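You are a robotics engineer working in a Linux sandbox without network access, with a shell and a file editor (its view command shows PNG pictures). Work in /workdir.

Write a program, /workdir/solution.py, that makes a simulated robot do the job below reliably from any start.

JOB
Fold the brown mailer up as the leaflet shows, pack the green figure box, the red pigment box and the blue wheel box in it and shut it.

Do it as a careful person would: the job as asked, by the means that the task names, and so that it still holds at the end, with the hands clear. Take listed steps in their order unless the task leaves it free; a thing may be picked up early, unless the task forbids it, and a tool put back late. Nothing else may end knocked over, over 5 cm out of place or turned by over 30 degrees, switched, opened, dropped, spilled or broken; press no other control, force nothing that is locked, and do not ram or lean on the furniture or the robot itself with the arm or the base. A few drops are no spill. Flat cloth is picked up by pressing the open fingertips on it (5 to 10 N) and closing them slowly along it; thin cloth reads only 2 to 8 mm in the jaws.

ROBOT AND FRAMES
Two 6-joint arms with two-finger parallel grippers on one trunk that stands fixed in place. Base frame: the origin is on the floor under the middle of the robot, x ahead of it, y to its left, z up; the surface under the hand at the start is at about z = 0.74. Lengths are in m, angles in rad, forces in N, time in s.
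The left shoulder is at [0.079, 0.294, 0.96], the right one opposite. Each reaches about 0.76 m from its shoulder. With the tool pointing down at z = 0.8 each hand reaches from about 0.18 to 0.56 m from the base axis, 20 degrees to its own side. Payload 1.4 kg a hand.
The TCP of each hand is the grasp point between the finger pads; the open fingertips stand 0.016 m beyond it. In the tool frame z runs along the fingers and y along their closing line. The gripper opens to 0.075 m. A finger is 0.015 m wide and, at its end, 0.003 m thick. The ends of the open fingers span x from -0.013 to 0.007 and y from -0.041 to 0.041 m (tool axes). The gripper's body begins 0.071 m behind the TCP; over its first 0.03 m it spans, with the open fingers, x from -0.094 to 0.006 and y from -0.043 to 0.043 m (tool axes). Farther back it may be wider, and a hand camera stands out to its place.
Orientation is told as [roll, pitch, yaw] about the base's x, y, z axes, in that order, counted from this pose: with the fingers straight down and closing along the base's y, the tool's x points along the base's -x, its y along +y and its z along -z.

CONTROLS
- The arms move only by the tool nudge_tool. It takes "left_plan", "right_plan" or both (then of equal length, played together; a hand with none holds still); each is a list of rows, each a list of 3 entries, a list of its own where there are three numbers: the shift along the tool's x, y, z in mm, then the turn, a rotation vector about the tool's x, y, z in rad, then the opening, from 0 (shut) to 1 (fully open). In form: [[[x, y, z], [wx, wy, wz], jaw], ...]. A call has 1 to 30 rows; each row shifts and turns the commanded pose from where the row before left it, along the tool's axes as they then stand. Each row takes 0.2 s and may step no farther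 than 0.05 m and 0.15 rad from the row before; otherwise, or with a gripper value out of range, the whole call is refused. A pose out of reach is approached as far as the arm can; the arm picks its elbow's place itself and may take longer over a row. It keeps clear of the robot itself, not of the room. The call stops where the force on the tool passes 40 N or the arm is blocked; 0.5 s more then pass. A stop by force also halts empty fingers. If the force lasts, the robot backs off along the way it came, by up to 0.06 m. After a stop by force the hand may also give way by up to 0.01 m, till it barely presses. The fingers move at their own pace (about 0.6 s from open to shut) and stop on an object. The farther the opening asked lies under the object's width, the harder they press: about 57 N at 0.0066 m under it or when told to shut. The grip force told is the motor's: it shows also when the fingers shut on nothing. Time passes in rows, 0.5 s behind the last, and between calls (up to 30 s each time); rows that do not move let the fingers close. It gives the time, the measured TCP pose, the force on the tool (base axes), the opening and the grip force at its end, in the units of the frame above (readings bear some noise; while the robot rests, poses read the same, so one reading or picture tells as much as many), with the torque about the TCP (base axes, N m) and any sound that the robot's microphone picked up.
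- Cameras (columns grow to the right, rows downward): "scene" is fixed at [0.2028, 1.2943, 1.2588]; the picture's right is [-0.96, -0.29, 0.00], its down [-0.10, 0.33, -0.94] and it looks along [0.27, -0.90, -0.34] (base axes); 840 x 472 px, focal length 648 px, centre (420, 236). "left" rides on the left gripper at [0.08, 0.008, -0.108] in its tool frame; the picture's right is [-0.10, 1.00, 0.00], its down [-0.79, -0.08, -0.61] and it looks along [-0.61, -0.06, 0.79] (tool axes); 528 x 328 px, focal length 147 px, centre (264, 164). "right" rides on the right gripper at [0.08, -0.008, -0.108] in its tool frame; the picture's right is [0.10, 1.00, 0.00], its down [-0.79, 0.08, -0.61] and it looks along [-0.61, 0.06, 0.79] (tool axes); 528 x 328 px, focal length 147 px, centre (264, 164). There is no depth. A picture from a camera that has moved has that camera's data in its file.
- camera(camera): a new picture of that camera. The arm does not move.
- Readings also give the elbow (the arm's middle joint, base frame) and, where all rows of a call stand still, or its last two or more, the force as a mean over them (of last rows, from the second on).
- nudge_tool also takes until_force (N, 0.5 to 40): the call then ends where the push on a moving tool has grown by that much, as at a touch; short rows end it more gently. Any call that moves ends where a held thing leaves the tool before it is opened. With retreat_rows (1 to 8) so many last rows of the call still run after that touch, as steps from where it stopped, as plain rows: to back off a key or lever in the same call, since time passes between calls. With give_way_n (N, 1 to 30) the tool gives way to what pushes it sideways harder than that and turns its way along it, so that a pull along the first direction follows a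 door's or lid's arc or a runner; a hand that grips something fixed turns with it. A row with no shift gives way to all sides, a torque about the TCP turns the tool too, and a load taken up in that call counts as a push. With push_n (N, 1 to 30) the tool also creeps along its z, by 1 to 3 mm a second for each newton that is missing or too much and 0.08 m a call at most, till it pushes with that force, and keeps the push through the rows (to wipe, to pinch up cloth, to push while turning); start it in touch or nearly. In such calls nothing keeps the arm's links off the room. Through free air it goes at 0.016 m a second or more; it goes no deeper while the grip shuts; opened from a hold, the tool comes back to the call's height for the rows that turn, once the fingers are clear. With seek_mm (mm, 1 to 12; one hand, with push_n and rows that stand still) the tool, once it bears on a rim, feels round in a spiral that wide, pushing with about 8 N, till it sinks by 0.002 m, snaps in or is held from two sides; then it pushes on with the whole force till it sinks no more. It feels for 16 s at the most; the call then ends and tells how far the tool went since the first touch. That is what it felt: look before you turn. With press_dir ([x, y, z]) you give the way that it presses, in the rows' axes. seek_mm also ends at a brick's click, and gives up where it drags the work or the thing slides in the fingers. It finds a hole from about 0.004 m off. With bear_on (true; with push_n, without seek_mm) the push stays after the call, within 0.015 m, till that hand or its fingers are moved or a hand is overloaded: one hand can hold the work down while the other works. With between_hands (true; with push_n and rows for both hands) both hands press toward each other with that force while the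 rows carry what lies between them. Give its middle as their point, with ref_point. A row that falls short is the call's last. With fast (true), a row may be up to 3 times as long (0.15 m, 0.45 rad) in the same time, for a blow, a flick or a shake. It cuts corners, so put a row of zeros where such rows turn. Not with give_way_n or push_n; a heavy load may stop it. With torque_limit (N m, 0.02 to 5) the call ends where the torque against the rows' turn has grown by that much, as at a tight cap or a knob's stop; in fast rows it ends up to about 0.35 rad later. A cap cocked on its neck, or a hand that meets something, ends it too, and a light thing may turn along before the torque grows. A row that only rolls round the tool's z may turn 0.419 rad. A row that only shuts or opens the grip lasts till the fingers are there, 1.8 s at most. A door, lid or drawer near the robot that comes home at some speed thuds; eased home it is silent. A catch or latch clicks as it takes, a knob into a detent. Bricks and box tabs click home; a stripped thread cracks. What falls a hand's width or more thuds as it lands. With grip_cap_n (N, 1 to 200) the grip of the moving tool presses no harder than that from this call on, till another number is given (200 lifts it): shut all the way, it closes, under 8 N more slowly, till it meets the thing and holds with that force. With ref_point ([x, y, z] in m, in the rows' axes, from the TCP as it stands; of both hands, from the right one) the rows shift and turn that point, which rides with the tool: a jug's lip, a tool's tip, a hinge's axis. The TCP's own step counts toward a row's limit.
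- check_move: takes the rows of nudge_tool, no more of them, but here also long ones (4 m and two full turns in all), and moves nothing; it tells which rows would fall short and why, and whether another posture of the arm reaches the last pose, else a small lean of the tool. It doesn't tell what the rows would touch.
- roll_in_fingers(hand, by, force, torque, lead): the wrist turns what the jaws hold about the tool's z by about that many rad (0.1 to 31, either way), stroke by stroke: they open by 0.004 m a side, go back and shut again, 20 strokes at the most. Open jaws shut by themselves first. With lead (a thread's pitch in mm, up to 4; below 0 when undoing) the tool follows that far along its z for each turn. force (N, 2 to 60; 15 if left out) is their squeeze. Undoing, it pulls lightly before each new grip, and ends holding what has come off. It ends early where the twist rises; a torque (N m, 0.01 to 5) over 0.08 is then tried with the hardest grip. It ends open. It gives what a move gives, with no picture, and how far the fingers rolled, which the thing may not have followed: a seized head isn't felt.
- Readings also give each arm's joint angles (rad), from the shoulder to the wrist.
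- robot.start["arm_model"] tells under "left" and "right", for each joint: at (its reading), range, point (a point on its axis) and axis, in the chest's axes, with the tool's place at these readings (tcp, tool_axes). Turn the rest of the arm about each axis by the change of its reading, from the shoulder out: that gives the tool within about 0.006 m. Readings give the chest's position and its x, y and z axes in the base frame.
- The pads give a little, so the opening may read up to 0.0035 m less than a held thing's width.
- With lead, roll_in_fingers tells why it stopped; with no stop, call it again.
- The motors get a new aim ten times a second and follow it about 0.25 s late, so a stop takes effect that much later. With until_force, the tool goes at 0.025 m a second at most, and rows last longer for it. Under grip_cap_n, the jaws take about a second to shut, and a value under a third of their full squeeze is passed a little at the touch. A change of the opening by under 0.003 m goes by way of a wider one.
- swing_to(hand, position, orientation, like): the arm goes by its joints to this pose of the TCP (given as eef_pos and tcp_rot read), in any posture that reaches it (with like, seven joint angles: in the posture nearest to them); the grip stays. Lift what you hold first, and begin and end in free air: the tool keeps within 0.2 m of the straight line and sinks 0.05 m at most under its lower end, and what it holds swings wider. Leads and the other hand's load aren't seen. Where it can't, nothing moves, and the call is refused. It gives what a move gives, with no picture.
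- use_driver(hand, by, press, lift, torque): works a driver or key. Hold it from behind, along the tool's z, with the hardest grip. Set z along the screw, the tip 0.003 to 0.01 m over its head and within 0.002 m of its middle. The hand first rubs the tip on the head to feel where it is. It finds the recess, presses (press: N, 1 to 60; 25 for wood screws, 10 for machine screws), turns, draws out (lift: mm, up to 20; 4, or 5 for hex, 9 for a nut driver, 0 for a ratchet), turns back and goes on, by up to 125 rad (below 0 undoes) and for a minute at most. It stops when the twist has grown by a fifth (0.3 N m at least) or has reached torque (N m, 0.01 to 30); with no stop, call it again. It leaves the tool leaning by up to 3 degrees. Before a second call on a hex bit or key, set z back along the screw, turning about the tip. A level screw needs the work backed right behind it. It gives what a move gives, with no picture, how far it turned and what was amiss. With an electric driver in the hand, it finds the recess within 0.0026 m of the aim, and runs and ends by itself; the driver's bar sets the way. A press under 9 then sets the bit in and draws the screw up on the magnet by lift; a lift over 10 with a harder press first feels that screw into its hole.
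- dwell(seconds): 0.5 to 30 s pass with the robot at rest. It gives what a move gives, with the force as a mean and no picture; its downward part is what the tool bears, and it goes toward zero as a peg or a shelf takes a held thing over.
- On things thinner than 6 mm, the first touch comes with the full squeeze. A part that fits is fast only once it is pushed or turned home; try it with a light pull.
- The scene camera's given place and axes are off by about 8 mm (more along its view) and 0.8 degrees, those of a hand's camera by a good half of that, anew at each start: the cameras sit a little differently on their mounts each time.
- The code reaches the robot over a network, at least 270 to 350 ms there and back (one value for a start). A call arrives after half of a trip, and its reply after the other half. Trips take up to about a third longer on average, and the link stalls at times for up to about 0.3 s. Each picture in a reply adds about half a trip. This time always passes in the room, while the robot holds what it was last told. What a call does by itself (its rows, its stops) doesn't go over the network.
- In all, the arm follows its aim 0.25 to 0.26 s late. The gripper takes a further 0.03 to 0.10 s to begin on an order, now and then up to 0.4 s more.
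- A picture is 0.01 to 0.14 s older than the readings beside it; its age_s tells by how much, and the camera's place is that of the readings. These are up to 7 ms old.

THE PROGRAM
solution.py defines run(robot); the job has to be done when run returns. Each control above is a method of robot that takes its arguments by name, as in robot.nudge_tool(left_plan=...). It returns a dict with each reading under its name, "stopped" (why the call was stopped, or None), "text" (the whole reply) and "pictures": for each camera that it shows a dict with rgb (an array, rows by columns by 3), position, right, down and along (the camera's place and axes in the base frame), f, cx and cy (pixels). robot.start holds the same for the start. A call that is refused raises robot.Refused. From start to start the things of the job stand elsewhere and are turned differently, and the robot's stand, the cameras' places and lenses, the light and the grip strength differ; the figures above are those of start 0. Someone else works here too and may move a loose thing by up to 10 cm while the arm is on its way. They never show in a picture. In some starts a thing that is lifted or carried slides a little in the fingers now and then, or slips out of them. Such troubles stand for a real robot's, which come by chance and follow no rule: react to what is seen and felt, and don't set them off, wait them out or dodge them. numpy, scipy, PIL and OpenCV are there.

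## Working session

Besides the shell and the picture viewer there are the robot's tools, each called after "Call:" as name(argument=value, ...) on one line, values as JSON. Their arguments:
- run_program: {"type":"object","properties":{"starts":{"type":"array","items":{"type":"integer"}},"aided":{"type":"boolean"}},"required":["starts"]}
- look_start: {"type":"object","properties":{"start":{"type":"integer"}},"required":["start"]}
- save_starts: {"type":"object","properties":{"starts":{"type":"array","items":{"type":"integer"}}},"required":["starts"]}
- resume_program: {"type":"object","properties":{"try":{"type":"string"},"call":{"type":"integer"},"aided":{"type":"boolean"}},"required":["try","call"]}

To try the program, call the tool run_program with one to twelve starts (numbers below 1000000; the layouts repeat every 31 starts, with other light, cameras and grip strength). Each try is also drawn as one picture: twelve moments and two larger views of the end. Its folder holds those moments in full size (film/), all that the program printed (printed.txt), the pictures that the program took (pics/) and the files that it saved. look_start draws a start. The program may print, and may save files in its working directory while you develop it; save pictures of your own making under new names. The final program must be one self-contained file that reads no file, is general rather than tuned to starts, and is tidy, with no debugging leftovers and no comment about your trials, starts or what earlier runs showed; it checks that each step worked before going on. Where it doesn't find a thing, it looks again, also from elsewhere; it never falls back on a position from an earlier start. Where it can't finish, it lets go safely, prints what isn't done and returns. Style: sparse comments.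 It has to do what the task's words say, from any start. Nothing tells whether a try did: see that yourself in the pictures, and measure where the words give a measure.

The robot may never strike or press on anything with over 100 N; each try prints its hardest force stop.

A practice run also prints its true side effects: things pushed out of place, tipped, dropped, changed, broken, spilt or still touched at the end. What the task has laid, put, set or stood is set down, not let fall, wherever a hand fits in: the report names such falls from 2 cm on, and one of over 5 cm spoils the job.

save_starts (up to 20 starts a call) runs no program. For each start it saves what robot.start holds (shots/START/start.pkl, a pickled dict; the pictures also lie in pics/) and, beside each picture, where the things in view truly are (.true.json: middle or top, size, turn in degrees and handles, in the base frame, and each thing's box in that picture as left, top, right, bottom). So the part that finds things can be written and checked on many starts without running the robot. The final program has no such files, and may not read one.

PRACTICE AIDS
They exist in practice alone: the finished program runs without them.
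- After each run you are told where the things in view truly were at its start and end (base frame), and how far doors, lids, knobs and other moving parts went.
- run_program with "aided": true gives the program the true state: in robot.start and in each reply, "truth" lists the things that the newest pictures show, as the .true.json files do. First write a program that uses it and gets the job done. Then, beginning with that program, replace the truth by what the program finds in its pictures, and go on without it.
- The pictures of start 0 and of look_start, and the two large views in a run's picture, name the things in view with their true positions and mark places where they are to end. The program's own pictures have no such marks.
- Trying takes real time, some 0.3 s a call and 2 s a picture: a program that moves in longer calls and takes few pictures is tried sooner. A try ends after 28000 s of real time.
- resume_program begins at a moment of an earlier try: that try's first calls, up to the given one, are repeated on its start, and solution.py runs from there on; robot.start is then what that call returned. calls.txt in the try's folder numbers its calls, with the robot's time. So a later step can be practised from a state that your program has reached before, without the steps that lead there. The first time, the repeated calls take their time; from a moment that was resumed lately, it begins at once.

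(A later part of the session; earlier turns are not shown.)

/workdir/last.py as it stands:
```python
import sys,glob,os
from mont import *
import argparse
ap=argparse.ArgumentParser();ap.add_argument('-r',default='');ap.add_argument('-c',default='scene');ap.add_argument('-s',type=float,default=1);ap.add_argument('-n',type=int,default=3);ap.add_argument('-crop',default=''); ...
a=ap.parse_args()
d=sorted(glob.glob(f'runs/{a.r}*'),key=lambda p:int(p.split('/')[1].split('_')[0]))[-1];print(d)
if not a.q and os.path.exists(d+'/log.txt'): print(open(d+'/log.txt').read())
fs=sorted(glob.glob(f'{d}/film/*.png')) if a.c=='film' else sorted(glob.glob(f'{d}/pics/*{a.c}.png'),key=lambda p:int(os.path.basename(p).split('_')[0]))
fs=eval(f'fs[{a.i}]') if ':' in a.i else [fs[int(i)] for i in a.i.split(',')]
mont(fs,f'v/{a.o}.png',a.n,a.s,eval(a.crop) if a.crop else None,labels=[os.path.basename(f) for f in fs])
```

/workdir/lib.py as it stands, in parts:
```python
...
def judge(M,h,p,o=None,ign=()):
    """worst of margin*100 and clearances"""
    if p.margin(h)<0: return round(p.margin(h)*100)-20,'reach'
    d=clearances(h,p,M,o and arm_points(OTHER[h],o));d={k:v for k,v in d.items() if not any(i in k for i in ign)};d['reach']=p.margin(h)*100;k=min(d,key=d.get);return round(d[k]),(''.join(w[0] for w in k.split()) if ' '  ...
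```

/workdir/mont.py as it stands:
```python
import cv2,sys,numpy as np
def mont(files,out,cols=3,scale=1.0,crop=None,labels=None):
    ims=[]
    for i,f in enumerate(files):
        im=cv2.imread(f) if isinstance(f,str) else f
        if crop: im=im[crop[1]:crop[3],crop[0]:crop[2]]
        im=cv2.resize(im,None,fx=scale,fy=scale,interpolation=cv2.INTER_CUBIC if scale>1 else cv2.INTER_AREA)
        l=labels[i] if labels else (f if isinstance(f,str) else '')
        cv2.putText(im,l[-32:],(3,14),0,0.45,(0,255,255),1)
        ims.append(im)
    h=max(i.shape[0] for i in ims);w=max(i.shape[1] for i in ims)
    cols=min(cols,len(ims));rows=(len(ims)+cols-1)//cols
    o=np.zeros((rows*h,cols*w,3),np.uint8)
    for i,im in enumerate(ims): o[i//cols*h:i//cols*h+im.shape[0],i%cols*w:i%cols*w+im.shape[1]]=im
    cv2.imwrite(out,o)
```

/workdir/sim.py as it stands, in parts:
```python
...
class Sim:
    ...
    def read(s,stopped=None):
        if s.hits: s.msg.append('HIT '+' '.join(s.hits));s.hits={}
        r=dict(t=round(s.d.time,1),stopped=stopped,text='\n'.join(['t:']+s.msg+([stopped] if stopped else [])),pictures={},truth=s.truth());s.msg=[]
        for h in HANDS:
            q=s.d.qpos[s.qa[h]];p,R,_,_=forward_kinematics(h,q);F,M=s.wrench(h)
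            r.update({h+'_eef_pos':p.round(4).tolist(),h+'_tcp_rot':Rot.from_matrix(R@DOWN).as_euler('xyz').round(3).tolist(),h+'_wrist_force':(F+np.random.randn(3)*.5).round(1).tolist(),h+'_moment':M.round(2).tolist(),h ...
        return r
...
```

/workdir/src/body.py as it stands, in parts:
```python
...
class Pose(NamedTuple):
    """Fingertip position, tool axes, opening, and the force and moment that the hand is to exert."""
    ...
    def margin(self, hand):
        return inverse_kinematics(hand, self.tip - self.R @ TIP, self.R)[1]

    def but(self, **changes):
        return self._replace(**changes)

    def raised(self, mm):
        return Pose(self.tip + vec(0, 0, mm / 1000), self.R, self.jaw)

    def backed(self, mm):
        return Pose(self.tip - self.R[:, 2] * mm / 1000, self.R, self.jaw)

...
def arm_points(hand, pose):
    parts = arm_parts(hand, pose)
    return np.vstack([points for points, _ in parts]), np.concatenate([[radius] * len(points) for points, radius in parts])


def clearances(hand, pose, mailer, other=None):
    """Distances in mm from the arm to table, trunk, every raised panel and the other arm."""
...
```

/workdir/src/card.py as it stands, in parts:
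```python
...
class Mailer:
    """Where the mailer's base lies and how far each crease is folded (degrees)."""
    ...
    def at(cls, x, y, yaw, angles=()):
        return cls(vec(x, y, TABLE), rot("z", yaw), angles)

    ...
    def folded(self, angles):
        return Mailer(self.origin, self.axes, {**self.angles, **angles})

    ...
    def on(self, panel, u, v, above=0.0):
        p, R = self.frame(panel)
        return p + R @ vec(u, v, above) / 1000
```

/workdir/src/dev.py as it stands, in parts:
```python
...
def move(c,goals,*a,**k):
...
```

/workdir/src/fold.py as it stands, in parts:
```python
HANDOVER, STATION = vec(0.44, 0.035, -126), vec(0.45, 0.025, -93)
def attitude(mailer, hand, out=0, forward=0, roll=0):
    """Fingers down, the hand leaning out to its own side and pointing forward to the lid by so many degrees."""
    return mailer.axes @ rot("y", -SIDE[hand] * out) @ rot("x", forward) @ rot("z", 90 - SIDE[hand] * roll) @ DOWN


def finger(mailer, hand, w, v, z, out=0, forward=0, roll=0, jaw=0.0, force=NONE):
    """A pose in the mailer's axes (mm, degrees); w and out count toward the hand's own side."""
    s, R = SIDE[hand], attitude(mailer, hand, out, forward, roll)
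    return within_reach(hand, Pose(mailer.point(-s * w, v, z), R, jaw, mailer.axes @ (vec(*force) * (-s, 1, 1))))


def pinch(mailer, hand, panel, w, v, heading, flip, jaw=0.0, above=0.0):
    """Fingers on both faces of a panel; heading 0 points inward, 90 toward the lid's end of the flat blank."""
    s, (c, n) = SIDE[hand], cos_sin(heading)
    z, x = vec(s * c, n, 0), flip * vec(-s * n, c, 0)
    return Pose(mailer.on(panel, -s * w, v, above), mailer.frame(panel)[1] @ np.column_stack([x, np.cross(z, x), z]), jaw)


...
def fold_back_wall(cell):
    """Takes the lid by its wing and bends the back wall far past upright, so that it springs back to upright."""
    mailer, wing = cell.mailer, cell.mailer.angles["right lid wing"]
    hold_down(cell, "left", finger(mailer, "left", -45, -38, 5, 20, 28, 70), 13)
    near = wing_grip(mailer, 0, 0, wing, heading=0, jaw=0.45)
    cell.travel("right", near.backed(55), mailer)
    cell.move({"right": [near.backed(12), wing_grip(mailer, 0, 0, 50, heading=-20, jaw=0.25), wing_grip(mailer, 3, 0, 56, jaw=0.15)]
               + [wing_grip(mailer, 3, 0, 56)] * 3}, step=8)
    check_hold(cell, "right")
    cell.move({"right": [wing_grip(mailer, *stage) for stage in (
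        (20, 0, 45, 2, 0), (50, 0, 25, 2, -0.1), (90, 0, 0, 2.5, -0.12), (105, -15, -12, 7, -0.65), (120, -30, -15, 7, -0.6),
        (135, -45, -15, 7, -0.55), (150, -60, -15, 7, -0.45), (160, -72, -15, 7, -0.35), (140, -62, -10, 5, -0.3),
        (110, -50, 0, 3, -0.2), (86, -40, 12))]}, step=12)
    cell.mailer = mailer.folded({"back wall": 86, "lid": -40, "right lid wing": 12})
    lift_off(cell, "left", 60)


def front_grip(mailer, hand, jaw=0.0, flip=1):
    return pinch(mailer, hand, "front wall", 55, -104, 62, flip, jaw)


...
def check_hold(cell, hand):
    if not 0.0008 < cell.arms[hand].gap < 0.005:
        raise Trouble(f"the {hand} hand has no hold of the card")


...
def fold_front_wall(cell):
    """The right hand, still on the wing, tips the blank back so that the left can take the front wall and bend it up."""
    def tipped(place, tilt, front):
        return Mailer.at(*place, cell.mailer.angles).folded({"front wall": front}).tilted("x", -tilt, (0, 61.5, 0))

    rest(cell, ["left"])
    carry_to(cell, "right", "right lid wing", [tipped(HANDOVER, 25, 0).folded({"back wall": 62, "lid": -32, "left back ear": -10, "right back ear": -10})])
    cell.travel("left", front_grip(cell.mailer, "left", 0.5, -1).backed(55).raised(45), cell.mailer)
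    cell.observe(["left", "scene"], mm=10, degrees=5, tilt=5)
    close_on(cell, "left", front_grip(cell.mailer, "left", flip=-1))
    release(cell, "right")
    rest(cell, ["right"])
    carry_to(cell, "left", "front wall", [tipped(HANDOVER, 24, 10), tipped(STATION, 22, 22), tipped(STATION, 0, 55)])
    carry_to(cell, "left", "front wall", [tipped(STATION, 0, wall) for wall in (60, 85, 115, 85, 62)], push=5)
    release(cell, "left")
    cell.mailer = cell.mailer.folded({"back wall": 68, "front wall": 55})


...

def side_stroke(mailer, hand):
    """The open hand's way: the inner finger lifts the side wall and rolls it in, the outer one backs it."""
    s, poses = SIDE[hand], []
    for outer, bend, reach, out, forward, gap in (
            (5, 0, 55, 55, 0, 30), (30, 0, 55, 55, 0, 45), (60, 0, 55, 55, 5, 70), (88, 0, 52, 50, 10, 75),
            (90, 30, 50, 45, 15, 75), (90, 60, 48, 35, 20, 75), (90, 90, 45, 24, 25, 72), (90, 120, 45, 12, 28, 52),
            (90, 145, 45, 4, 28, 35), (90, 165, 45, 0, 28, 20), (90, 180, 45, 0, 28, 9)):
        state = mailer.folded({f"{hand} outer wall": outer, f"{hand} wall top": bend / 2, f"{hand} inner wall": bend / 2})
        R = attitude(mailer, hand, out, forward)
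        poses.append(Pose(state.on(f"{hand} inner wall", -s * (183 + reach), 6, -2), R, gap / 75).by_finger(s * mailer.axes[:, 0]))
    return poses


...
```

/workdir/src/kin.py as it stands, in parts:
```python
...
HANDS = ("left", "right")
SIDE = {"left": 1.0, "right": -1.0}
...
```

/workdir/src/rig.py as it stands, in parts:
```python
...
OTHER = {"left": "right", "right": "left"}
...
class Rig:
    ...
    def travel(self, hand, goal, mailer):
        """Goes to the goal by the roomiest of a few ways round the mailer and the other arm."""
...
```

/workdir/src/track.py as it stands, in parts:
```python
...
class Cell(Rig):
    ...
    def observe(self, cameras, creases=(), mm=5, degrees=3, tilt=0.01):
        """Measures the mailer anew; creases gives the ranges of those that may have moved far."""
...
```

Call:
resume_program(try="043_start21", call=214, aided=true)

```text
start 21: the program ran to its end; ended at 558 s after 36 calls; force stops 0; side effects: mailer front is still touched; mailer right side is still touched; mailer right inner is still touched; picture: runs/048_start21/film.png
truly, at the start (base frame, m): brown mailer middle [0.433, 0.253, 0.741], turned -86.0 degrees; green figure box middle [0.36, -0.09, 0.748], turned -18.0 degrees; brown mailer inside top [0.437, 0.253, 0.743], turned -86.0 degrees; red pigment box middle [0.724, -0.081, 0.748], turned 67.0 degrees; blue wheel box middle [0.598, -0.004, 0.748], turned -85.0 degrees; brown mailer front wall middle [0.335, 0.246, 0.741], turned to 0.0 degrees (shut 90.0, open 0.0); brown mailer left front ear middle [0.327, 0.373, 0.741], turned to -0.0 degrees (shut 90.0, open 0.0); brown mailer right front ear middle [0.346, 0.118, 0.741], turned to -0.0 degrees (shut 90.0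, open 0.0); brown mailer left outer wall middle [0.423, 0.392, 0.741], turned to 0.0 degrees (shut 90.0, open 0.0); brown mailer right outer wall middle [0.443, 0.113, 0.741], turned to 0.0 degrees (shut 90.0, open 0.0); brown mailer left wall top middle [0.42, 0.432, 0.741], turned to 0.0 degrees (shut 90.0, open 0.0); brown mailer back wall middle [0.531, 0.26, 0.741], turned to -0.0 degrees (shut 90.0, open 0.0); brown mailer right wall top middle [0.446, 0.073, 0.741], turned to 0.0 degrees (shut 90.0, open 0.0); brown mailer right inner wall middle [0.449, 0.034, 0.741], turned to 0.0 degrees (shut 90.0, open 0.0); brown mailer left inner wall middle [0.417, 0.471, 0.741], turned to 0.0 degrees (shut 90.0, open 0.0); brown mailer left back ear middle [0.52, 0.387, 0.741], turned to 0.0 degrees (shut 90.0, open 0.0)
truly, at the end (base frame, m): brown mailer middle [0.453, 0.023, 0.741], turned -93.0 degrees; green figure box middle [0.351, -0.327, 0.748], turned 0.0 degrees; brown mailer inside top [0.457, 0.023, 0.743], turned -93.0 degrees; red pigment box middle [0.57, -0.326, 0.748], turned 0.0 degrees; blue wheel box middle [0.461, -0.316, 0.748], turned -1.0 degrees; brown mailer right wall top middle [0.448, -0.079, 0.818], turned to 17.7 degrees (shut 90.0, open 0.0); brown mailer right inner wall middle [0.449, -0.05, 0.799], turned to 110.5 degrees (shut 90.0, open 0.0); brown mailer right outer wall middle [0.448, -0.08, 0.778], turned to 89.7 degrees (shut 90.0, open 0.0); brown mailer right front ear middle [0.415, -0.075, 0.776], turned to 89.6 degrees (shut 90.0, open 0.0); brown mailer right back ear middle [0.496, -0.079, 0.784], turned to 89.4 degrees (shut 90.0, open 0.0); brown mailer front wall middle [0.393, 0.027, 0.778], turned to 91.1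 degrees (shut 90.0, open 0.0); brown mailer left front ear middle [0.4, 0.154, 0.777], turned to 0.2 degrees (shut 90.0, open 0.0); brown mailer left outer wall middle [0.461, 0.163, 0.742], turned to 0.6 degrees (shut 90.0, open 0.0); brown mailer back wall middle [0.528, 0.019, 0.776], turned to 69.4 degrees (shut 90.0, open 0.0); brown mailer right lid wing middle [0.579, -0.103, 0.85], turned to 9.3 degrees (shut 90.0, open 0.0); brown mailer left wall top middle [0.463, 0.203, 0.742], turned to 1.1 degrees (shut 90.0, open 0.0)
truly, parts that move: brown mailer front wall turns from 90 (shut) to 0 (open) degrees: 0 at the start, 0 to 91.6 on the way, 91.1 at the end; brown mailer left front ear turns from 90 (shut) to 0 (open) degrees: -0 at the start, -0 to 0.2 on the way, 0.2 at the end; brown mailer right front ear turns from 90 (shut) to 0 (open) degrees: -0 at the start, -0 to 154.5 on the way, 89.6 at the end; brown mailer left outer wall turns from 90 (shut) to 0 (open) degrees: 0 at the start, 0 to 2.4 on the way, 0.6 at the end; brown mailer right outer wall turns from 90 (shut) to 0 (open) degrees: 0 at the start, -2.2 to 90.4 on the way, 89.7 at the end; brown mailer left wall top turns from 90 (shut) to 0 (open) degrees: 0 at the start, 0 to 3.4 on the way, 1.1 at the end; brown mailer back wall turns from 90 (shut) to 0 (open) degrees: -0 at the start, -0 to 69.4 on the way, 69.4 at the end; brown mailer right wall top turns from 90 (shut) to 0 (open) degrees: 0 at the start, -1.3 to 56.1 on the way, 17.7 at the end
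```

```bash
cd /workdir && ./lg 35
```

```text
# runs/048_start21
start fw:91 bw:66 lbe:-12 rbe:-13 l:-32 rlw:10 M:450,19,-93,0
 est-true 0.5,3.6,-0.1 s0.94
fold_ears R82,-40,90 e-1,-1,-1 F0,-0,-1 rfe:88
 est-true 0.3,3.9,0.7 s0.92
fold_ears R85,17,78 e0,1,1 F-1,0,0 rbe:91
== e 226 t522.4
 est-true -0.9,5.6,0.8 lwt+3 s0.93
carry_to L-60,-57,56 e2,2,6 F1,1,5 g2.1 low:2 lwt:3 bw:68 lbe:-15 M:452,21,-93,7
 TXT the right forearm leant on something, up to 9 N
roll_side R277,6,-38 e-2,-0,5 F-1,-2,0 g29 row:-2
 TXT the right forearm leant on something, up to 4 N
roll_side R248,11,-37 e6,5,13 F4,1,2 g29 
roll_side R238,4,-13 e-1,-2,1 F-0,-0,-2 g45 row:7 rwt:4 riw:4
carry_to L-50,-57,38 e-0,3,1 F-3,-1,6 g2.1 row:18 lwt:1 rwt:8 riw:7 lbe:-13 M:453,23,-93,0
roll_side R234,4,46 e0,-2,-2 F2,1,-2 g46 row:22
roll_side R195,6,85 e2,0,-3 F1,0,-0 g70 row:51
roll_side R136,7,104 e2,1,-1 F1,2,-0 g74 row:80
roll_side R106,6,101 e2,0,2 F2,1,-1 g74 row:90 rwt:12 riw:11
roll_side R89,6,91 e-1,0,6 F0,0,1 g74 rwt:37 riw:14 rbe:94
roll_side R82,7,76 e-5,1,9 F1,-3,4 g74 rwt:56 riw:21 rbe:99
roll_side R76,11,64 e-7,5,12 F1,-1,3 g52 rfe:90 rwt:41 riw:64 rbe:96
roll_side R81,13,62 e-6,7,22 F4,-3,9 g36 rwt:27 riw:95 rbe:92
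roll_side R84,13,60 e-9,7,28 F6,-6,13 g30 rwt:19 riw:109
roll_side R85,14,60 e-14,8,31 F3,-4,14 g30 rbe:89
roll_side R86,14,60 e-13,8,31 F3,-5,14 g30 
roll_side R86,14,60 e-13,8,31 F4,-4,15 g30 
roll_side R86,14,60 e-13,8,31 F3,-6,13 g30 
roll_side R86,14,60 e-13,8,31 F3,-6,14 g30 
roll_side R86,15,60 e-13,9,31 F4,-5,14 g30 
roll_side R86,15,60 e-13,9,31 F2,-5,14 g30 
== end 250 t558.0
```

```bash
cd /workdir && python -c "
import cv2
im=cv2.imread('runs/048_start21/film.png');print(im.shape);h=im.shape[0];cv2.imwrite('v/a.png',im[int(h*.55):])"; ls runs/048_start21 runs/048_start21/film
```

```text
(1000, 1280, 3)
runs/048_start21:
calls.pkl
calls.txt
film
film.png
log.txt
marks.pkl
pics
printed.txt
solution.py
views.pkl

runs/048_start21/film:
00_487s.png
01_487s.png
02_493s.png
03_493s.png
04_508s.png
05_508s.png
06_527s.png
07_527s.png
08_555s.png
09_555s.png
10_558s.png
11_558s.png
```

View /workdir/v/a.png

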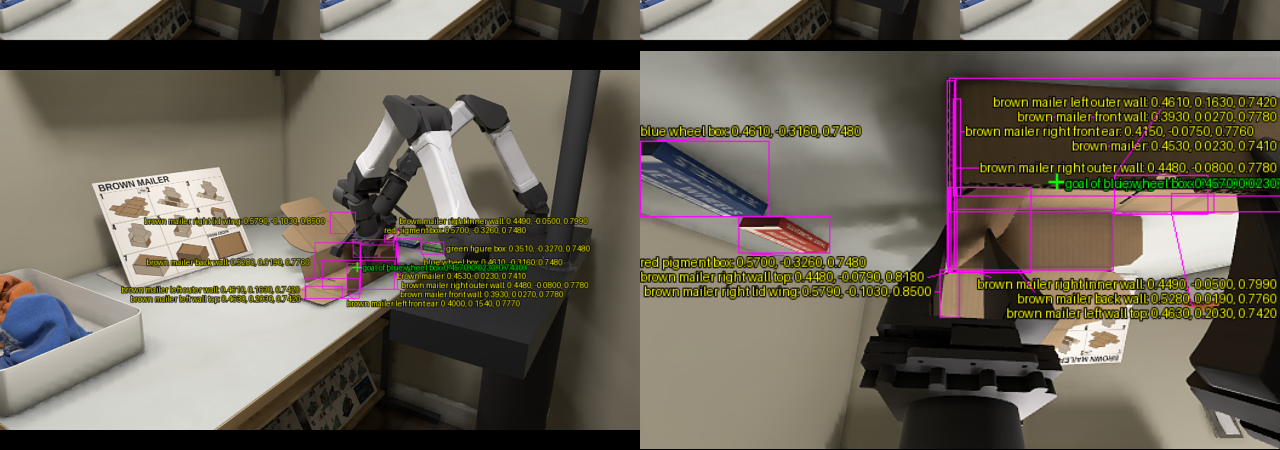

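```bash
cd /workdir && python - <<'E'
s=open('src/fold.py').read()
s=s.replace('''(160, -72, -15, 7, -0.35), (140, -62, -10, 5, -0.3),
        (110, -50, 0, 3, -0.2), (86, -40, 12))]}, step=12)''','''(162, -72, -15, 7, -0.35), (175, -84, -15, 9, -0.25), (150, -62, -10, 4, -0.2),
        (120, -30, 0, 2, 0), (100, -5, 0, 0, 0.1), (92, -25, 12))]}, step=12)''').replace('"back wall": 86, "lid": -40, "right lid wing": 12','"back wall": 92, "lid": -25, "right lid wing": 12')
s=s.replace('"back wall": 62, "lid": -32,','"back wall": 72, "lid": -22,').replace('"back wall": 68, "front wall": 55','"back wall": 84, "front wall": 55').replace("(60, 85, 115, 85, 62)","(60, 85, 108, 85, 62)")
open('src/fold.py','w').write(s)
E
./x 'spy.quiet=1;fold_back_wall(c);mark("b");fold_front_wall(c);mark("f");hold_front(c,"left");mark("h")' -r 039_start21:w -s fold_back_wall
```

```text
resume 039_start21 172
```

Call:
resume_program(try="039_start21", call=172, aided=true)

```text
start 21: the program ran to its end; ended at 425 s after 19 calls; force stops 1, the hardest at 41 N; side effects: mailer right dust is still touched; picture: runs/049_start21/film.png
truly, at the start (base frame, m): brown mailer middle [0.433, 0.253, 0.741], turned -86.0 degrees; green figure box middle [0.36, -0.09, 0.748], turned -18.0 degrees; brown mailer inside top [0.437, 0.253, 0.743], turned -86.0 degrees; red pigment box middle [0.724, -0.081, 0.748], turned 67.0 degrees; blue wheel box middle [0.598, -0.004, 0.748], turned -85.0 degrees; brown mailer front wall middle [0.335, 0.246, 0.741], turned to 0.0 degrees (shut 90.0, open 0.0); brown mailer left front ear middle [0.327, 0.373, 0.741], turned to -0.0 degrees (shut 90.0, open 0.0); brown mailer right front ear middle [0.346, 0.118, 0.741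], turned to -0.0 degrees (shut 90.0, open 0.0); brown mailer left outer wall middle [0.423, 0.392, 0.741], turned to 0.0 degrees (shut 90.0, open 0.0); brown mailer right outer wall middle [0.443, 0.113, 0.741], turned to 0.0 degrees (shut 90.0, open 0.0); brown mailer left wall top middle [0.42, 0.432, 0.741], turned to 0.0 degrees (shut 90.0, open 0.0); brown mailer back wall middle [0.531, 0.26, 0.741], turned to -0.0 degrees (shut 90.0, open 0.0); brown mailer right wall top middle [0.446, 0.073, 0.741], turned to 0.0 degrees (shut 90.0, open 0.0); brown mailer right inner wall middle [0.449, 0.034, 0.741], turned to 0.0 degrees (shut 90.0, open 0.0); brown mailer left inner wall middle [0.417, 0.471, 0.741], turned to 0.0 degrees (shut 90.0, open 0.0); brown mailer left back ear middle [0.52, 0.387, 0.741], turned to 0.0 degrees (shut 90.0, open 0.0)
truly, at the end (base frame, m): brown mailer middle [0.39, 0.04, 0.745], turned -122.0 degrees; green figure box middle [0.351, -0.327, 0.748], turned 0.0 degrees; brown mailer inside top [0.394, 0.038, 0.747], turned -122.0 degrees; red pigment box middle [0.57, -0.326, 0.748], turned 0.0 degrees; blue wheel box middle [0.459, -0.326, 0.748], turned -2.0 degrees; brown mailer right lid wing middle [0.325, -0.063, 0.834], turned to -12.7 degrees (shut 90.0, open 0.0); brown mailer front wall middle [0.307, 0.092, 0.746], turned to 0.8 degrees (shut 90.0, open 0.0); brown mailer right back ear middle [0.363, -0.08, 0.777], turned to -56.0 degrees (shut 90.0, open 0.0); brown mailer back wall middle [0.414, 0.024, 0.762], turned to 153.1 degrees (shut 90.0, open 0.0); brown mailer right front ear middle [0.241, -0.017, 0.741], turned to 0.1 degrees (shut 90.0, open 0.0); brown mailer lid middle [0.383, 0.041, 0.838],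 turned to -60.5 degrees (shut 90.0, open 0.0); brown mailer right outer wall middle [0.316, -0.079, 0.741], turned to 2.1 degrees (shut 90.0, open 0.0); brown mailer right wall top middle [0.295, -0.112, 0.742], turned to 0.0 degrees (shut 90.0, open 0.0); brown mailer right inner wall middle [0.274, -0.146, 0.742], turned to 0.0 degrees (shut 90.0, open 0.0); brown mailer tuck flap middle [0.378, 0.04, 0.931], turned to 0.1 degrees (shut 90.0, open 0.0); brown mailer left front ear middle [0.376, 0.2, 0.75], turned to 0.1 degrees (shut 90.0, open 0.0)
truly, parts that move: brown mailer front wall turns from 90 (shut) to 0 (open) degrees: 0 at the start, 0 to 4 on the way, 0.8 at the end; brown mailer left front ear turns from 90 (shut) to 0 (open) degrees: -0 at the start, -0 to 0.1 on the way, 0.1 at the end; brown mailer right front ear turns from 90 (shut) to 0 (open) degrees: -0 at the start, -0 to 0.1 on the way, 0.1 at the end; brown mailer left outer wall turns from 90 (shut) to 0 (open) degrees: 0 at the start, 0 to 0.5 on the way, 0 at the end; brown mailer right outer wall turns from 90 (shut) to 0 (open) degrees: 0 at the start, 0 to 2.1 on the way, 2.1 at the end; brown mailer left wall top turns from 90 (shut) to 0 (open) degrees: 0 at the start, 0 to 0.2 on the way, 0.2 at the end; brown mailer back wall turns from 90 (shut) to 0 (open) degrees: -0 at the start, -0 to 155.1 on the way, 153.1 at the end; brown mailer right wall top turns from 90 (shut) to 0 (open) degrees: 0 at the start, 0 to 0 on the way, 0 at the end
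```

```bash
cd /workdir && ./lg 27
```

```text
# runs/049_start21
start rlw:34 M:381,29,-124,0
fold_back_wa R114,196,25 e1,-2,-0 F1,-2,1 g19 rlw:40
fold_back_wa R112,195,35 e2,-1,-0 F2,-3,0 g11 rlw:52
fold_back_wa R110,196,35 e0,-1,1 F0,-0,-1 g2.1 rlw:56
fold_back_wa R114,183,69 e-1,1,-0 F-1,2,-2 g2.1 fw:2 bw:11 l:5 rlw:46 M:381,29,-123,2
fold_back_wa R120,145,116 e-1,6,2 F0,2,-1 g2.1 bw:36 l:10 rlw:28 M:381,30,-122,4
fold_back_wa R123,64,141 e-1,2,3 F-0,3,-1 g2.1 bw:86 l:3 rlw:4 M:382,31,-121,1
fold_back_wa R122,50,138 e-2,1,2 F3,5,3 g2.1 bw:105 l:-14 rlw:-8
fold_back_wa R122,33,129 e-1,-1,1 F2,4,6 g2.1 bw:122 l:-32 rlw:-11
fold_back_wa R122,19,118 e-0,1,2 F4,4,7 g2.1 bw:136 rbe:-3 l:-45
fold_back_wa R123,11,110 e-0,5,8 F11,4,17 g2.1 bw:145 rbe:-20 l:-54
fold_back_wa R123,5,96 e0,4,8 F13,3,16 g2.1 bw:155 lbe:-54 rbe:-54 l:-64
 TXT stopped in row 2 (right hand): the force on the tool passed its limit at 41 N (the readings are from after the stop); the commanded pose is now the measured one
fold_back_wa R116,5,98 e0,0,0 F2,0,4 g2.1 row:2 bw:153 lbe:-57 rbe:-57 l:-60 M:390,40,-122,2
TROUBLE stopped in row 2 (right hand): the force on the tool passed its limit at 41 N (the readings are from after the stop); the commanded pose is now the me ['main:1209', 'fold_back_wall:999', 'move:1162']
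== end 191 t424.9
```

```bash
cd /workdir && python - <<'E'
s=open('src/fold.py').read()
s=s.replace('''(162, -72, -15, 7, -0.35), (175, -84, -15, 9, -0.25), (150, -62, -10, 4, -0.2),
        (120, -30, 0, 2, 0), (100, -5, 0, 0, 0.1), (92, -25, 12))]}, step=12)''','''(158, -70, -15, 7, -0.35), (140, -62, -10, 5, -0.3),
        (110, -50, 0, 3, -0.2), (86, -40, 12))]}, step=12)''').replace('"back wall": 92, "lid": -25, "right lid wing": 12','"back wall": 86, "lid": -40, "right lid wing": 12')
s=s.replace('"back wall": 72, "lid": -22,','"back wall": 62, "lid": -32,').replace('"back wall": 84, "front wall": 55','"back wall": 68, "front wall": 55').replace("(60, 85, 108, 85, 62)","(60, 85, 115, 85, 62)")
s=s.replace('''def side_stroke''','''def hold_ears(cell, hand):
    """Pulls the back wall upright by its ear, then pinches both ears of this side together, which holds both walls up."""
    cell.travel(hand, finger(cell.mailer, hand, 100, 20, 100, 12, 25, jaw=0.5), cell.mailer)
    mailer = cell.observe([hand, "scene"], {"back wall": (45, 95), f"{hand} back ear": (50, 130), f"{hand} front ear": (50, 130)})
    v, z = (mailer.folded({f"{hand} back ear": 90}).on(f"{hand} back ear", -SIDE[hand] * 142, 95) - mailer.origin) @ mailer.axes[:, 1:] * 1000
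    grip, pulled = finger(mailer, hand, 100, v, z, 0, 20), finger(mailer, hand, 100, 17, 33, 0, 35, force=(0, -1.5, 0))
    both = finger(mailer, hand, 100, 2, 14, 0, 22)
    cell.move({hand: [grip.but(jaw=0.5).raised(40), grip.but(jaw=0.4)] + [grip] * 3 + [pulled] * 2}, step=10)
    cell.move({hand: [pulled.but(jaw=0.15)] * 2 + [both.but(jaw=0.15)] * 2 + [both] * 3}, step=8)
    check_hold(cell, hand)


def side_stroke''')
open('src/fold.py','w').write(s)
E
./x 'hold_ears(c,"right");c.picture("right");release(c,"left");c.travel("left",finger(c.mailer,"left",40,0,110,25,15),c.mailer);c.picture("left");a=c.arms["right"].aim
for f in ((4,0,-4),(-4,0,-4),(0,3,-4),(0,-3,-4),(0,0,0)): c.move({"right":a.but(force=c.mailer.axes@f)})
M=c.mailer;carry_to(c,"right","base",[M.tilted("y",15,(103,0,0))]);c.picture("left");carry_to(c,"right","base",[M]);c.picture("left")' -r 048_start21:e
```

```text
resume 048_start21 226
```

Call:
resume_program(try="048_start21", call=226, aided=true)

```text
start 21: the program ran to its end; ended at 554 s after 18 calls; force stops 0; side effects: mailer right front ear is still touched; picture: runs/050_start21/film.png
truly, at the start (base frame, m): brown mailer middle [0.433, 0.253, 0.741], turned -86.0 degrees; green figure box middle [0.36, -0.09, 0.748], turned -18.0 degrees; brown mailer inside top [0.437, 0.253, 0.743], turned -86.0 degrees; red pigment box middle [0.724, -0.081, 0.748], turned 67.0 degrees; blue wheel box middle [0.598, -0.004, 0.748], turned -85.0 degrees; brown mailer front wall middle [0.335, 0.246, 0.741], turned to 0.0 degrees (shut 90.0, open 0.0); brown mailer left front ear middle [0.327, 0.373, 0.741], turned to -0.0 degrees (shut 90.0, open 0.0); brown mailer right front ear middle [0.346, 0.118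, 0.741], turned to -0.0 degrees (shut 90.0, open 0.0); brown mailer left outer wall middle [0.423, 0.392, 0.741], turned to 0.0 degrees (shut 90.0, open 0.0); brown mailer right outer wall middle [0.443, 0.113, 0.741], turned to 0.0 degrees (shut 90.0, open 0.0); brown mailer left wall top middle [0.42, 0.432, 0.741], turned to 0.0 degrees (shut 90.0, open 0.0); brown mailer back wall middle [0.531, 0.26, 0.741], turned to -0.0 degrees (shut 90.0, open 0.0); brown mailer right wall top middle [0.446, 0.073, 0.741], turned to 0.0 degrees (shut 90.0, open 0.0); brown mailer right inner wall middle [0.449, 0.034, 0.741], turned to 0.0 degrees (shut 90.0, open 0.0); brown mailer left inner wall middle [0.417, 0.471, 0.741], turned to 0.0 degrees (shut 90.0, open 0.0); brown mailer left back ear middle [0.52, 0.387, 0.741], turned to 0.0 degrees (shut 90.0, open 0.0)
truly, at the end (base frame, m): brown mailer middle [0.452, 0.019, 0.743], turned -93.0 degrees; green figure box middle [0.351, -0.327, 0.748], turned 0.0 degrees; brown mailer inside top [0.456, 0.019, 0.744], turned -93.0 degrees; red pigment box middle [0.57, -0.326, 0.748], turned 0.0 degrees; blue wheel box middle [0.459, -0.326, 0.748], turned -2.0 degrees; brown mailer right front ear middle [0.414, -0.079, 0.779], turned to 89.4 degrees (shut 90.0, open 0.0); brown mailer right outer wall middle [0.445, -0.121, 0.743], turned to 0.5 degrees (shut 90.0, open 0.0); brown mailer right back ear middle [0.497, -0.084, 0.785], turned to 88.5 degrees (shut 90.0, open 0.0); brown mailer right wall top middle [0.443, -0.161, 0.743], turned to 0.2 degrees (shut 90.0, open 0.0); brown mailer front wall middle [0.391, 0.022, 0.78], turned to 89.7 degrees (shut 90.0, open 0.0); brown mailer right inner wall middle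 [0.441, -0.2, 0.744], turned to 0.1 degrees (shut 90.0, open 0.0); brown mailer back wall middle [0.528, 0.015, 0.775], turned to 67.9 degrees (shut 90.0, open 0.0); brown mailer left front ear middle [0.398, 0.15, 0.779], turned to 0.2 degrees (shut 90.0, open 0.0); brown mailer left back ear middle [0.539, 0.142, 0.772], turned to -11.5 degrees (shut 90.0, open 0.0); brown mailer lid middle [0.591, 0.012, 0.843], turned to -31.7 degrees (shut 90.0, open 0.0); brown mailer left outer wall middle [0.46, 0.159, 0.743], turned to 0.0 degrees (shut 90.0, open 0.0)
truly, parts that move: brown mailer front wall turns from 90 (shut) to 0 (open) degrees: 0 at the start, 0 to 91.7 on the way, 89.7 at the end; brown mailer left front ear turns from 90 (shut) to 0 (open) degrees: -0 at the start, -0 to 0.2 on the way, 0.2 at the end; brown mailer right front ear turns from 90 (shut) to 0 (open) degrees: -0 at the start, -0 to 154.5 on the way, 89.4 at the end; brown mailer left outer wall turns from 90 (shut) to 0 (open) degrees: 0 at the start, 0 to 0.2 on the way, 0 at the end; brown mailer right outer wall turns from 90 (shut) to 0 (open) degrees: 0 at the start, 0 to 13.8 on the way, 0.5 at the end; brown mailer left wall top turns from 90 (shut) to 0 (open) degrees: 0 at the start, 0 to 0.1 on the way, 0.1 at the end; brown mailer back wall turns from 90 (shut) to 0 (open) degrees: -0 at the start, -0 to 84.3 on the way, 67.9 at the end; brown mailer right wall top turns from 90 (shut) to 0 (open) degrees: 0 at the start, -0.1 to 0.2 on the way, 0.2 at the end
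```

```bash
cd /workdir && ./lg 27; python last.py -c left -i=0:2 -q -n 2 -s 1
```

```text
# runs/050_start21
start fw:92 rfe:88 bw:67 lbe:-12 rbe:91 l:-32 rlw:9 M:450,19,-94,1
hold_ears R101,20,100 e1,0,0 F1,-2,1 g37 lbe:-16
 est-true 0.0,5.2,0.7 lwt+3 s0.92
hold_ears R97,22,39 e-3,5,6 F-0,2,1 g2.1 bw:84
hold_ears R99,2,14 e-1,0,0 F3,-2,1 g1.8 rfe:91 bw:72
release L-81,-60,93 e0,-1,0 F2,0,-1 g34 
main R103,6,15 e3,4,1 F-1,-1,5 g1.8 rfe:88 rbe:88
main R85,3,15 e-15,1,1 F2,0,1 g1.8 rfe:96 bw:70 rbe:90 M:463,24,-99,2
main R90,5,15 e-10,3,1 F-1,-2,3 g1.8 
main R92,-1,14 e-8,-3,0 F-1,2,7 g1.8 rfe:92 M:452,22,-96,0
main R96,-0,14 e-4,-2,-0 F1,-2,1 g1.8 
carry_to R103,1,15 e-1,-1,1 F-1,-1,0 g1.8 rfe:90 row:14 M:448,16,-93,14
carry_to R95,4,15 e-1,2,2 F1,-1,1 g1.8 row:0 lbe:-12 M:452,19,-93,1
== end 244 t553.4
runs/050_start21
```

View /workdir/v/a.png

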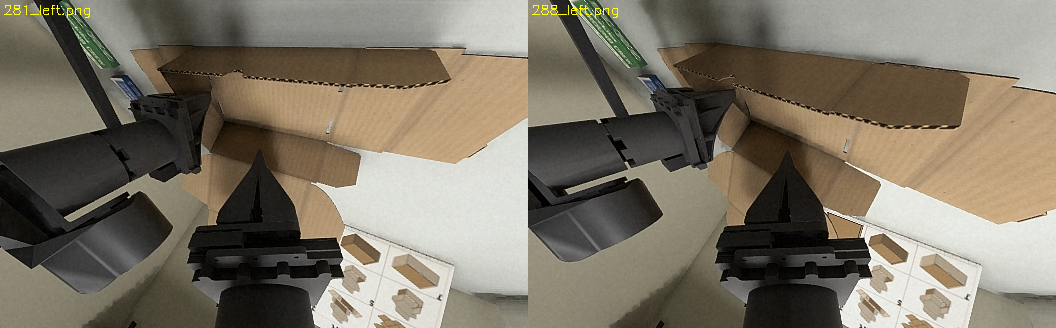

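```bash
cd /workdir && cat > /tmp/t.py <<'E'
exec(open('/workdir/lib.py').read())
import itertools
for st in ((.45,.025,-93),(.42,.025,-93),(.43,.04,-100)):
  M=Mailer.at(*st).folded({'front wall':90,'right back ear':90,'right front ear':90});H=front_grip(M,'left');print(st,judge(M,'left',H,None,['front']),[judge(S,h,front_grip(S,h).backed(50),None,['front']) for S in [M.folded({'front wall':52})] for h in HANDS])
  for hd,fl in itertools.product((-35,-10,15,40),(-1,1)):
    o=[]
    for w,l,g,bk in ((68,-32,9,50),(68,-32,9,0),(90,-15,9,0),(90,30,9,0),(88,5,9,50)):
        S=M.folded({'back wall':w,'lid':l,'right lid wing':g});o.append(judge(S,'right',pinch(S,'right','right lid wing',130,200,hd,fl).backed(bk),H,['right lid wing']))
    if fl<0 or min(o)[0]>-20: print('  ',hd,fl,*o)
E
python /tmp/t.py
```

```text
(0.45, 0.025, -93) (41, 'table') [(27, 'reach'), (33, 'trunk')]
   -35 -1 (-279, 'reach') (-236, 'reach') (35, 'lid') (35, 'lid') (64, 'reach')
   -10 -1 (-86, 'reach') (-40, 'reach') (26, 'reach') (29, 'reach') (19, 'reach')
   15 -1 (21, 'reach') (30, 'reach') (-72, 'reach') (-148, 'reach') (-133, 'reach')
   40 -1 (-68, 'reach') (-51, 'reach') (-116, 'reach') (-202, 'reach') (-144, 'reach')
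(0.42, 0.025, -93) (41, 'table') [(18, 'reach'), (16, 'trunk')]
   -35 -1 (-220, 'reach') (-179, 'reach') (35, 'lid') (35, 'lid') (64, 'reach')
   -10 -1 (-39, 'reach') (20, 'reach') (26, 'reach') (20, 'reach') (19, 'reach')
   15 -1 (10, 'reach') (20, 'reach') (-82, 'reach') (-159, 'reach') (-147, 'reach')
   40 -1 (-80, 'reach') (-62, 'reach') (-128, 'reach') (-186, 'reach') (-157, 'reach')
(0.43, 0.04, -100) (41, 'table') [(19, 'reach'), (14, 'trunk')]
   -35 -1 (-152, 'reach') (-116, 'reach') (35, 'lid') (35, 'lid') (73, 'reach')
   -10 -1 (20, 'reach') (24, 'reach') (37, 'lid') (3, 'reach') (33, 'reach')
   15 -1 (2, 'reach') (12, 'reach') (-74, 'reach') (-134, 'reach') (-126, 'reach')
   40 -1 (-86, 'reach') (-67, 'reach') (-127, 'reach') (-172, 'reach') (-158, 'reach')
```

```bash
cd /workdir && cat > /tmp/t.py <<'E'
exec(open('/workdir/lib.py').read())
import itertools
def sc(h,wall,angle,a):
    bw=np.interp(angle,(-50,0,90,160),(84,95,86,68)) if wall=='back' else 84
    ear=f'{h} {wall} ear';S=Mailer.at(*STATION).folded({'front wall':90,'back wall':bw,'lid':5,'right lid wing':3,h+' front ear':88,h+' back ear':-15,ear:max(angle,-15 if wall=='back' else 0)});H=front_grip(S,OTHER[h])
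    p=Pose(S.folded({ear:angle}).on(ear,-SIDE[h]*145,85 if wall=='back' else -101,-7),attitude(S,h,*a))
    if p.margin(h)<.12: return -9
    d=clearances(h,p,S,arm_points(OTHER[h],H));e=d.pop(ear);d['table']+=8;d[wall+' wall']=d.get(wall+' wall',0)+12
    return min(min(d.values()),20)+min(e,2.5)*2
for wall in ('back','front'):
  for angle in (-60,0,45,90,125,160):
    o=sorted(((round(min(sc(h,wall,angle,a) for h in HANDS)),a) for a in itertools.product((10,25,40,55),(10,25,40),(0,30,60))),reverse=True);print(wall,angle,*[f'{s}:{a[0]},{a[1]},{a[2]}' for s,a in o[:14]])
E
python /tmp/t.py
```

```text
back -60 25:55,10,0 23:55,10,30 18:40,10,0 16:55,40,0 16:55,25,0 11:55,10,60 10:55,25,30 8:40,10,30 7:25,10,0 5:40,10,60 5:25,10,30 5:10,10,30 5:10,10,0 4:55,25,60
back 0 24:55,40,0 23:55,25,0 21:55,10,30 20:55,10,0 19:55,25,30 17:40,40,0 15:40,25,0 12:40,10,0 9:40,10,30 6:55,10,60 5:25,40,0 3:40,10,60 3:25,25,0 3:25,10,30
back 45 23:55,10,0 22:55,25,0 20:55,40,0 20:40,40,0 13:55,25,30 11:55,10,30 10:40,25,0 10:40,10,0 9:55,25,60 7:40,40,60 6:55,10,60 5:40,10,60 5:40,10,30 4:40,25,30
back 90 17:55,40,0 16:55,25,0 15:40,40,30 14:40,40,0 13:40,40,60 11:55,10,0 10:55,25,30 10:25,40,30 9:55,40,30 9:25,40,0 7:10,40,0 6:55,25,60 6:40,25,60 6:40,25,30
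back 125 17:25,25,60 13:10,40,30 12:25,40,30 9:55,25,60 9:40,25,60 9:25,40,60 9:25,40,0 9:10,40,0 8:55,40,0 8:40,40,0 7:10,25,0 6:55,40,30 6:55,25,30 6:55,25,0
back 160 25:10,40,0 23:40,25,60 22:25,25,60 19:40,40,60 19:10,40,30 17:55,25,60 17:40,40,30 16:25,40,30 16:25,40,0 14:10,25,60 13:40,40,0 12:55,40,0 11:55,40,30 7:25,25,30
front -60 25:55,25,60 25:55,25,30 25:55,25,0 25:55,10,60 25:55,10,30 25:55,10,0 25:40,40,30 25:40,40,0 25:40,25,60 25:40,25,30 25:40,25,0 25:40,10,60 25:40,10,30 25:40,10,0
front 0 25:55,40,0 25:40,40,60 25:40,40,30 25:40,40,0 25:25,40,60 25:25,40,30 25:25,40,0 25:10,40,60 25:10,40,30 25:10,40,0 24:55,25,60 24:55,10,0 24:40,25,60 24:40,10,0
front 45 25:55,40,0 25:55,25,60 25:55,25,30 25:55,25,0 25:55,10,60 25:55,10,30 25:55,10,0 25:40,40,60 25:40,40,30 25:40,40,0 25:40,25,60 25:40,25,30 25:40,25,0 25:25,40,60
front 90 25:55,40,0 25:55,25,60 25:55,25,30 25:55,25,0 25:40,40,30 25:40,40,0 25:40,25,60 25:40,25,30 25:40,25,0 25:25,40,30 25:25,40,0 25:25,25,30 25:25,25,0 24:40,40,60
front 125 25:55,25,60 25:55,25,30 25:40,25,30 25:40,10,60 24:55,10,60 23:40,25,0 22:55,25,0 21:10,25,0 20:40,25,60 20:25,25,30 20:25,25,0 18:55,40,0 16:55,40,30 16:25,40,30
front 160 21:55,10,0 20:40,10,0 18:40,10,30 17:25,10,0 15:55,10,60 15:55,10,30 15:40,25,0 15:25,25,0 15:10,40,0 14:55,40,0 14:55,25,30 14:55,25,0 14:40,40,0 14:40,25,30
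```

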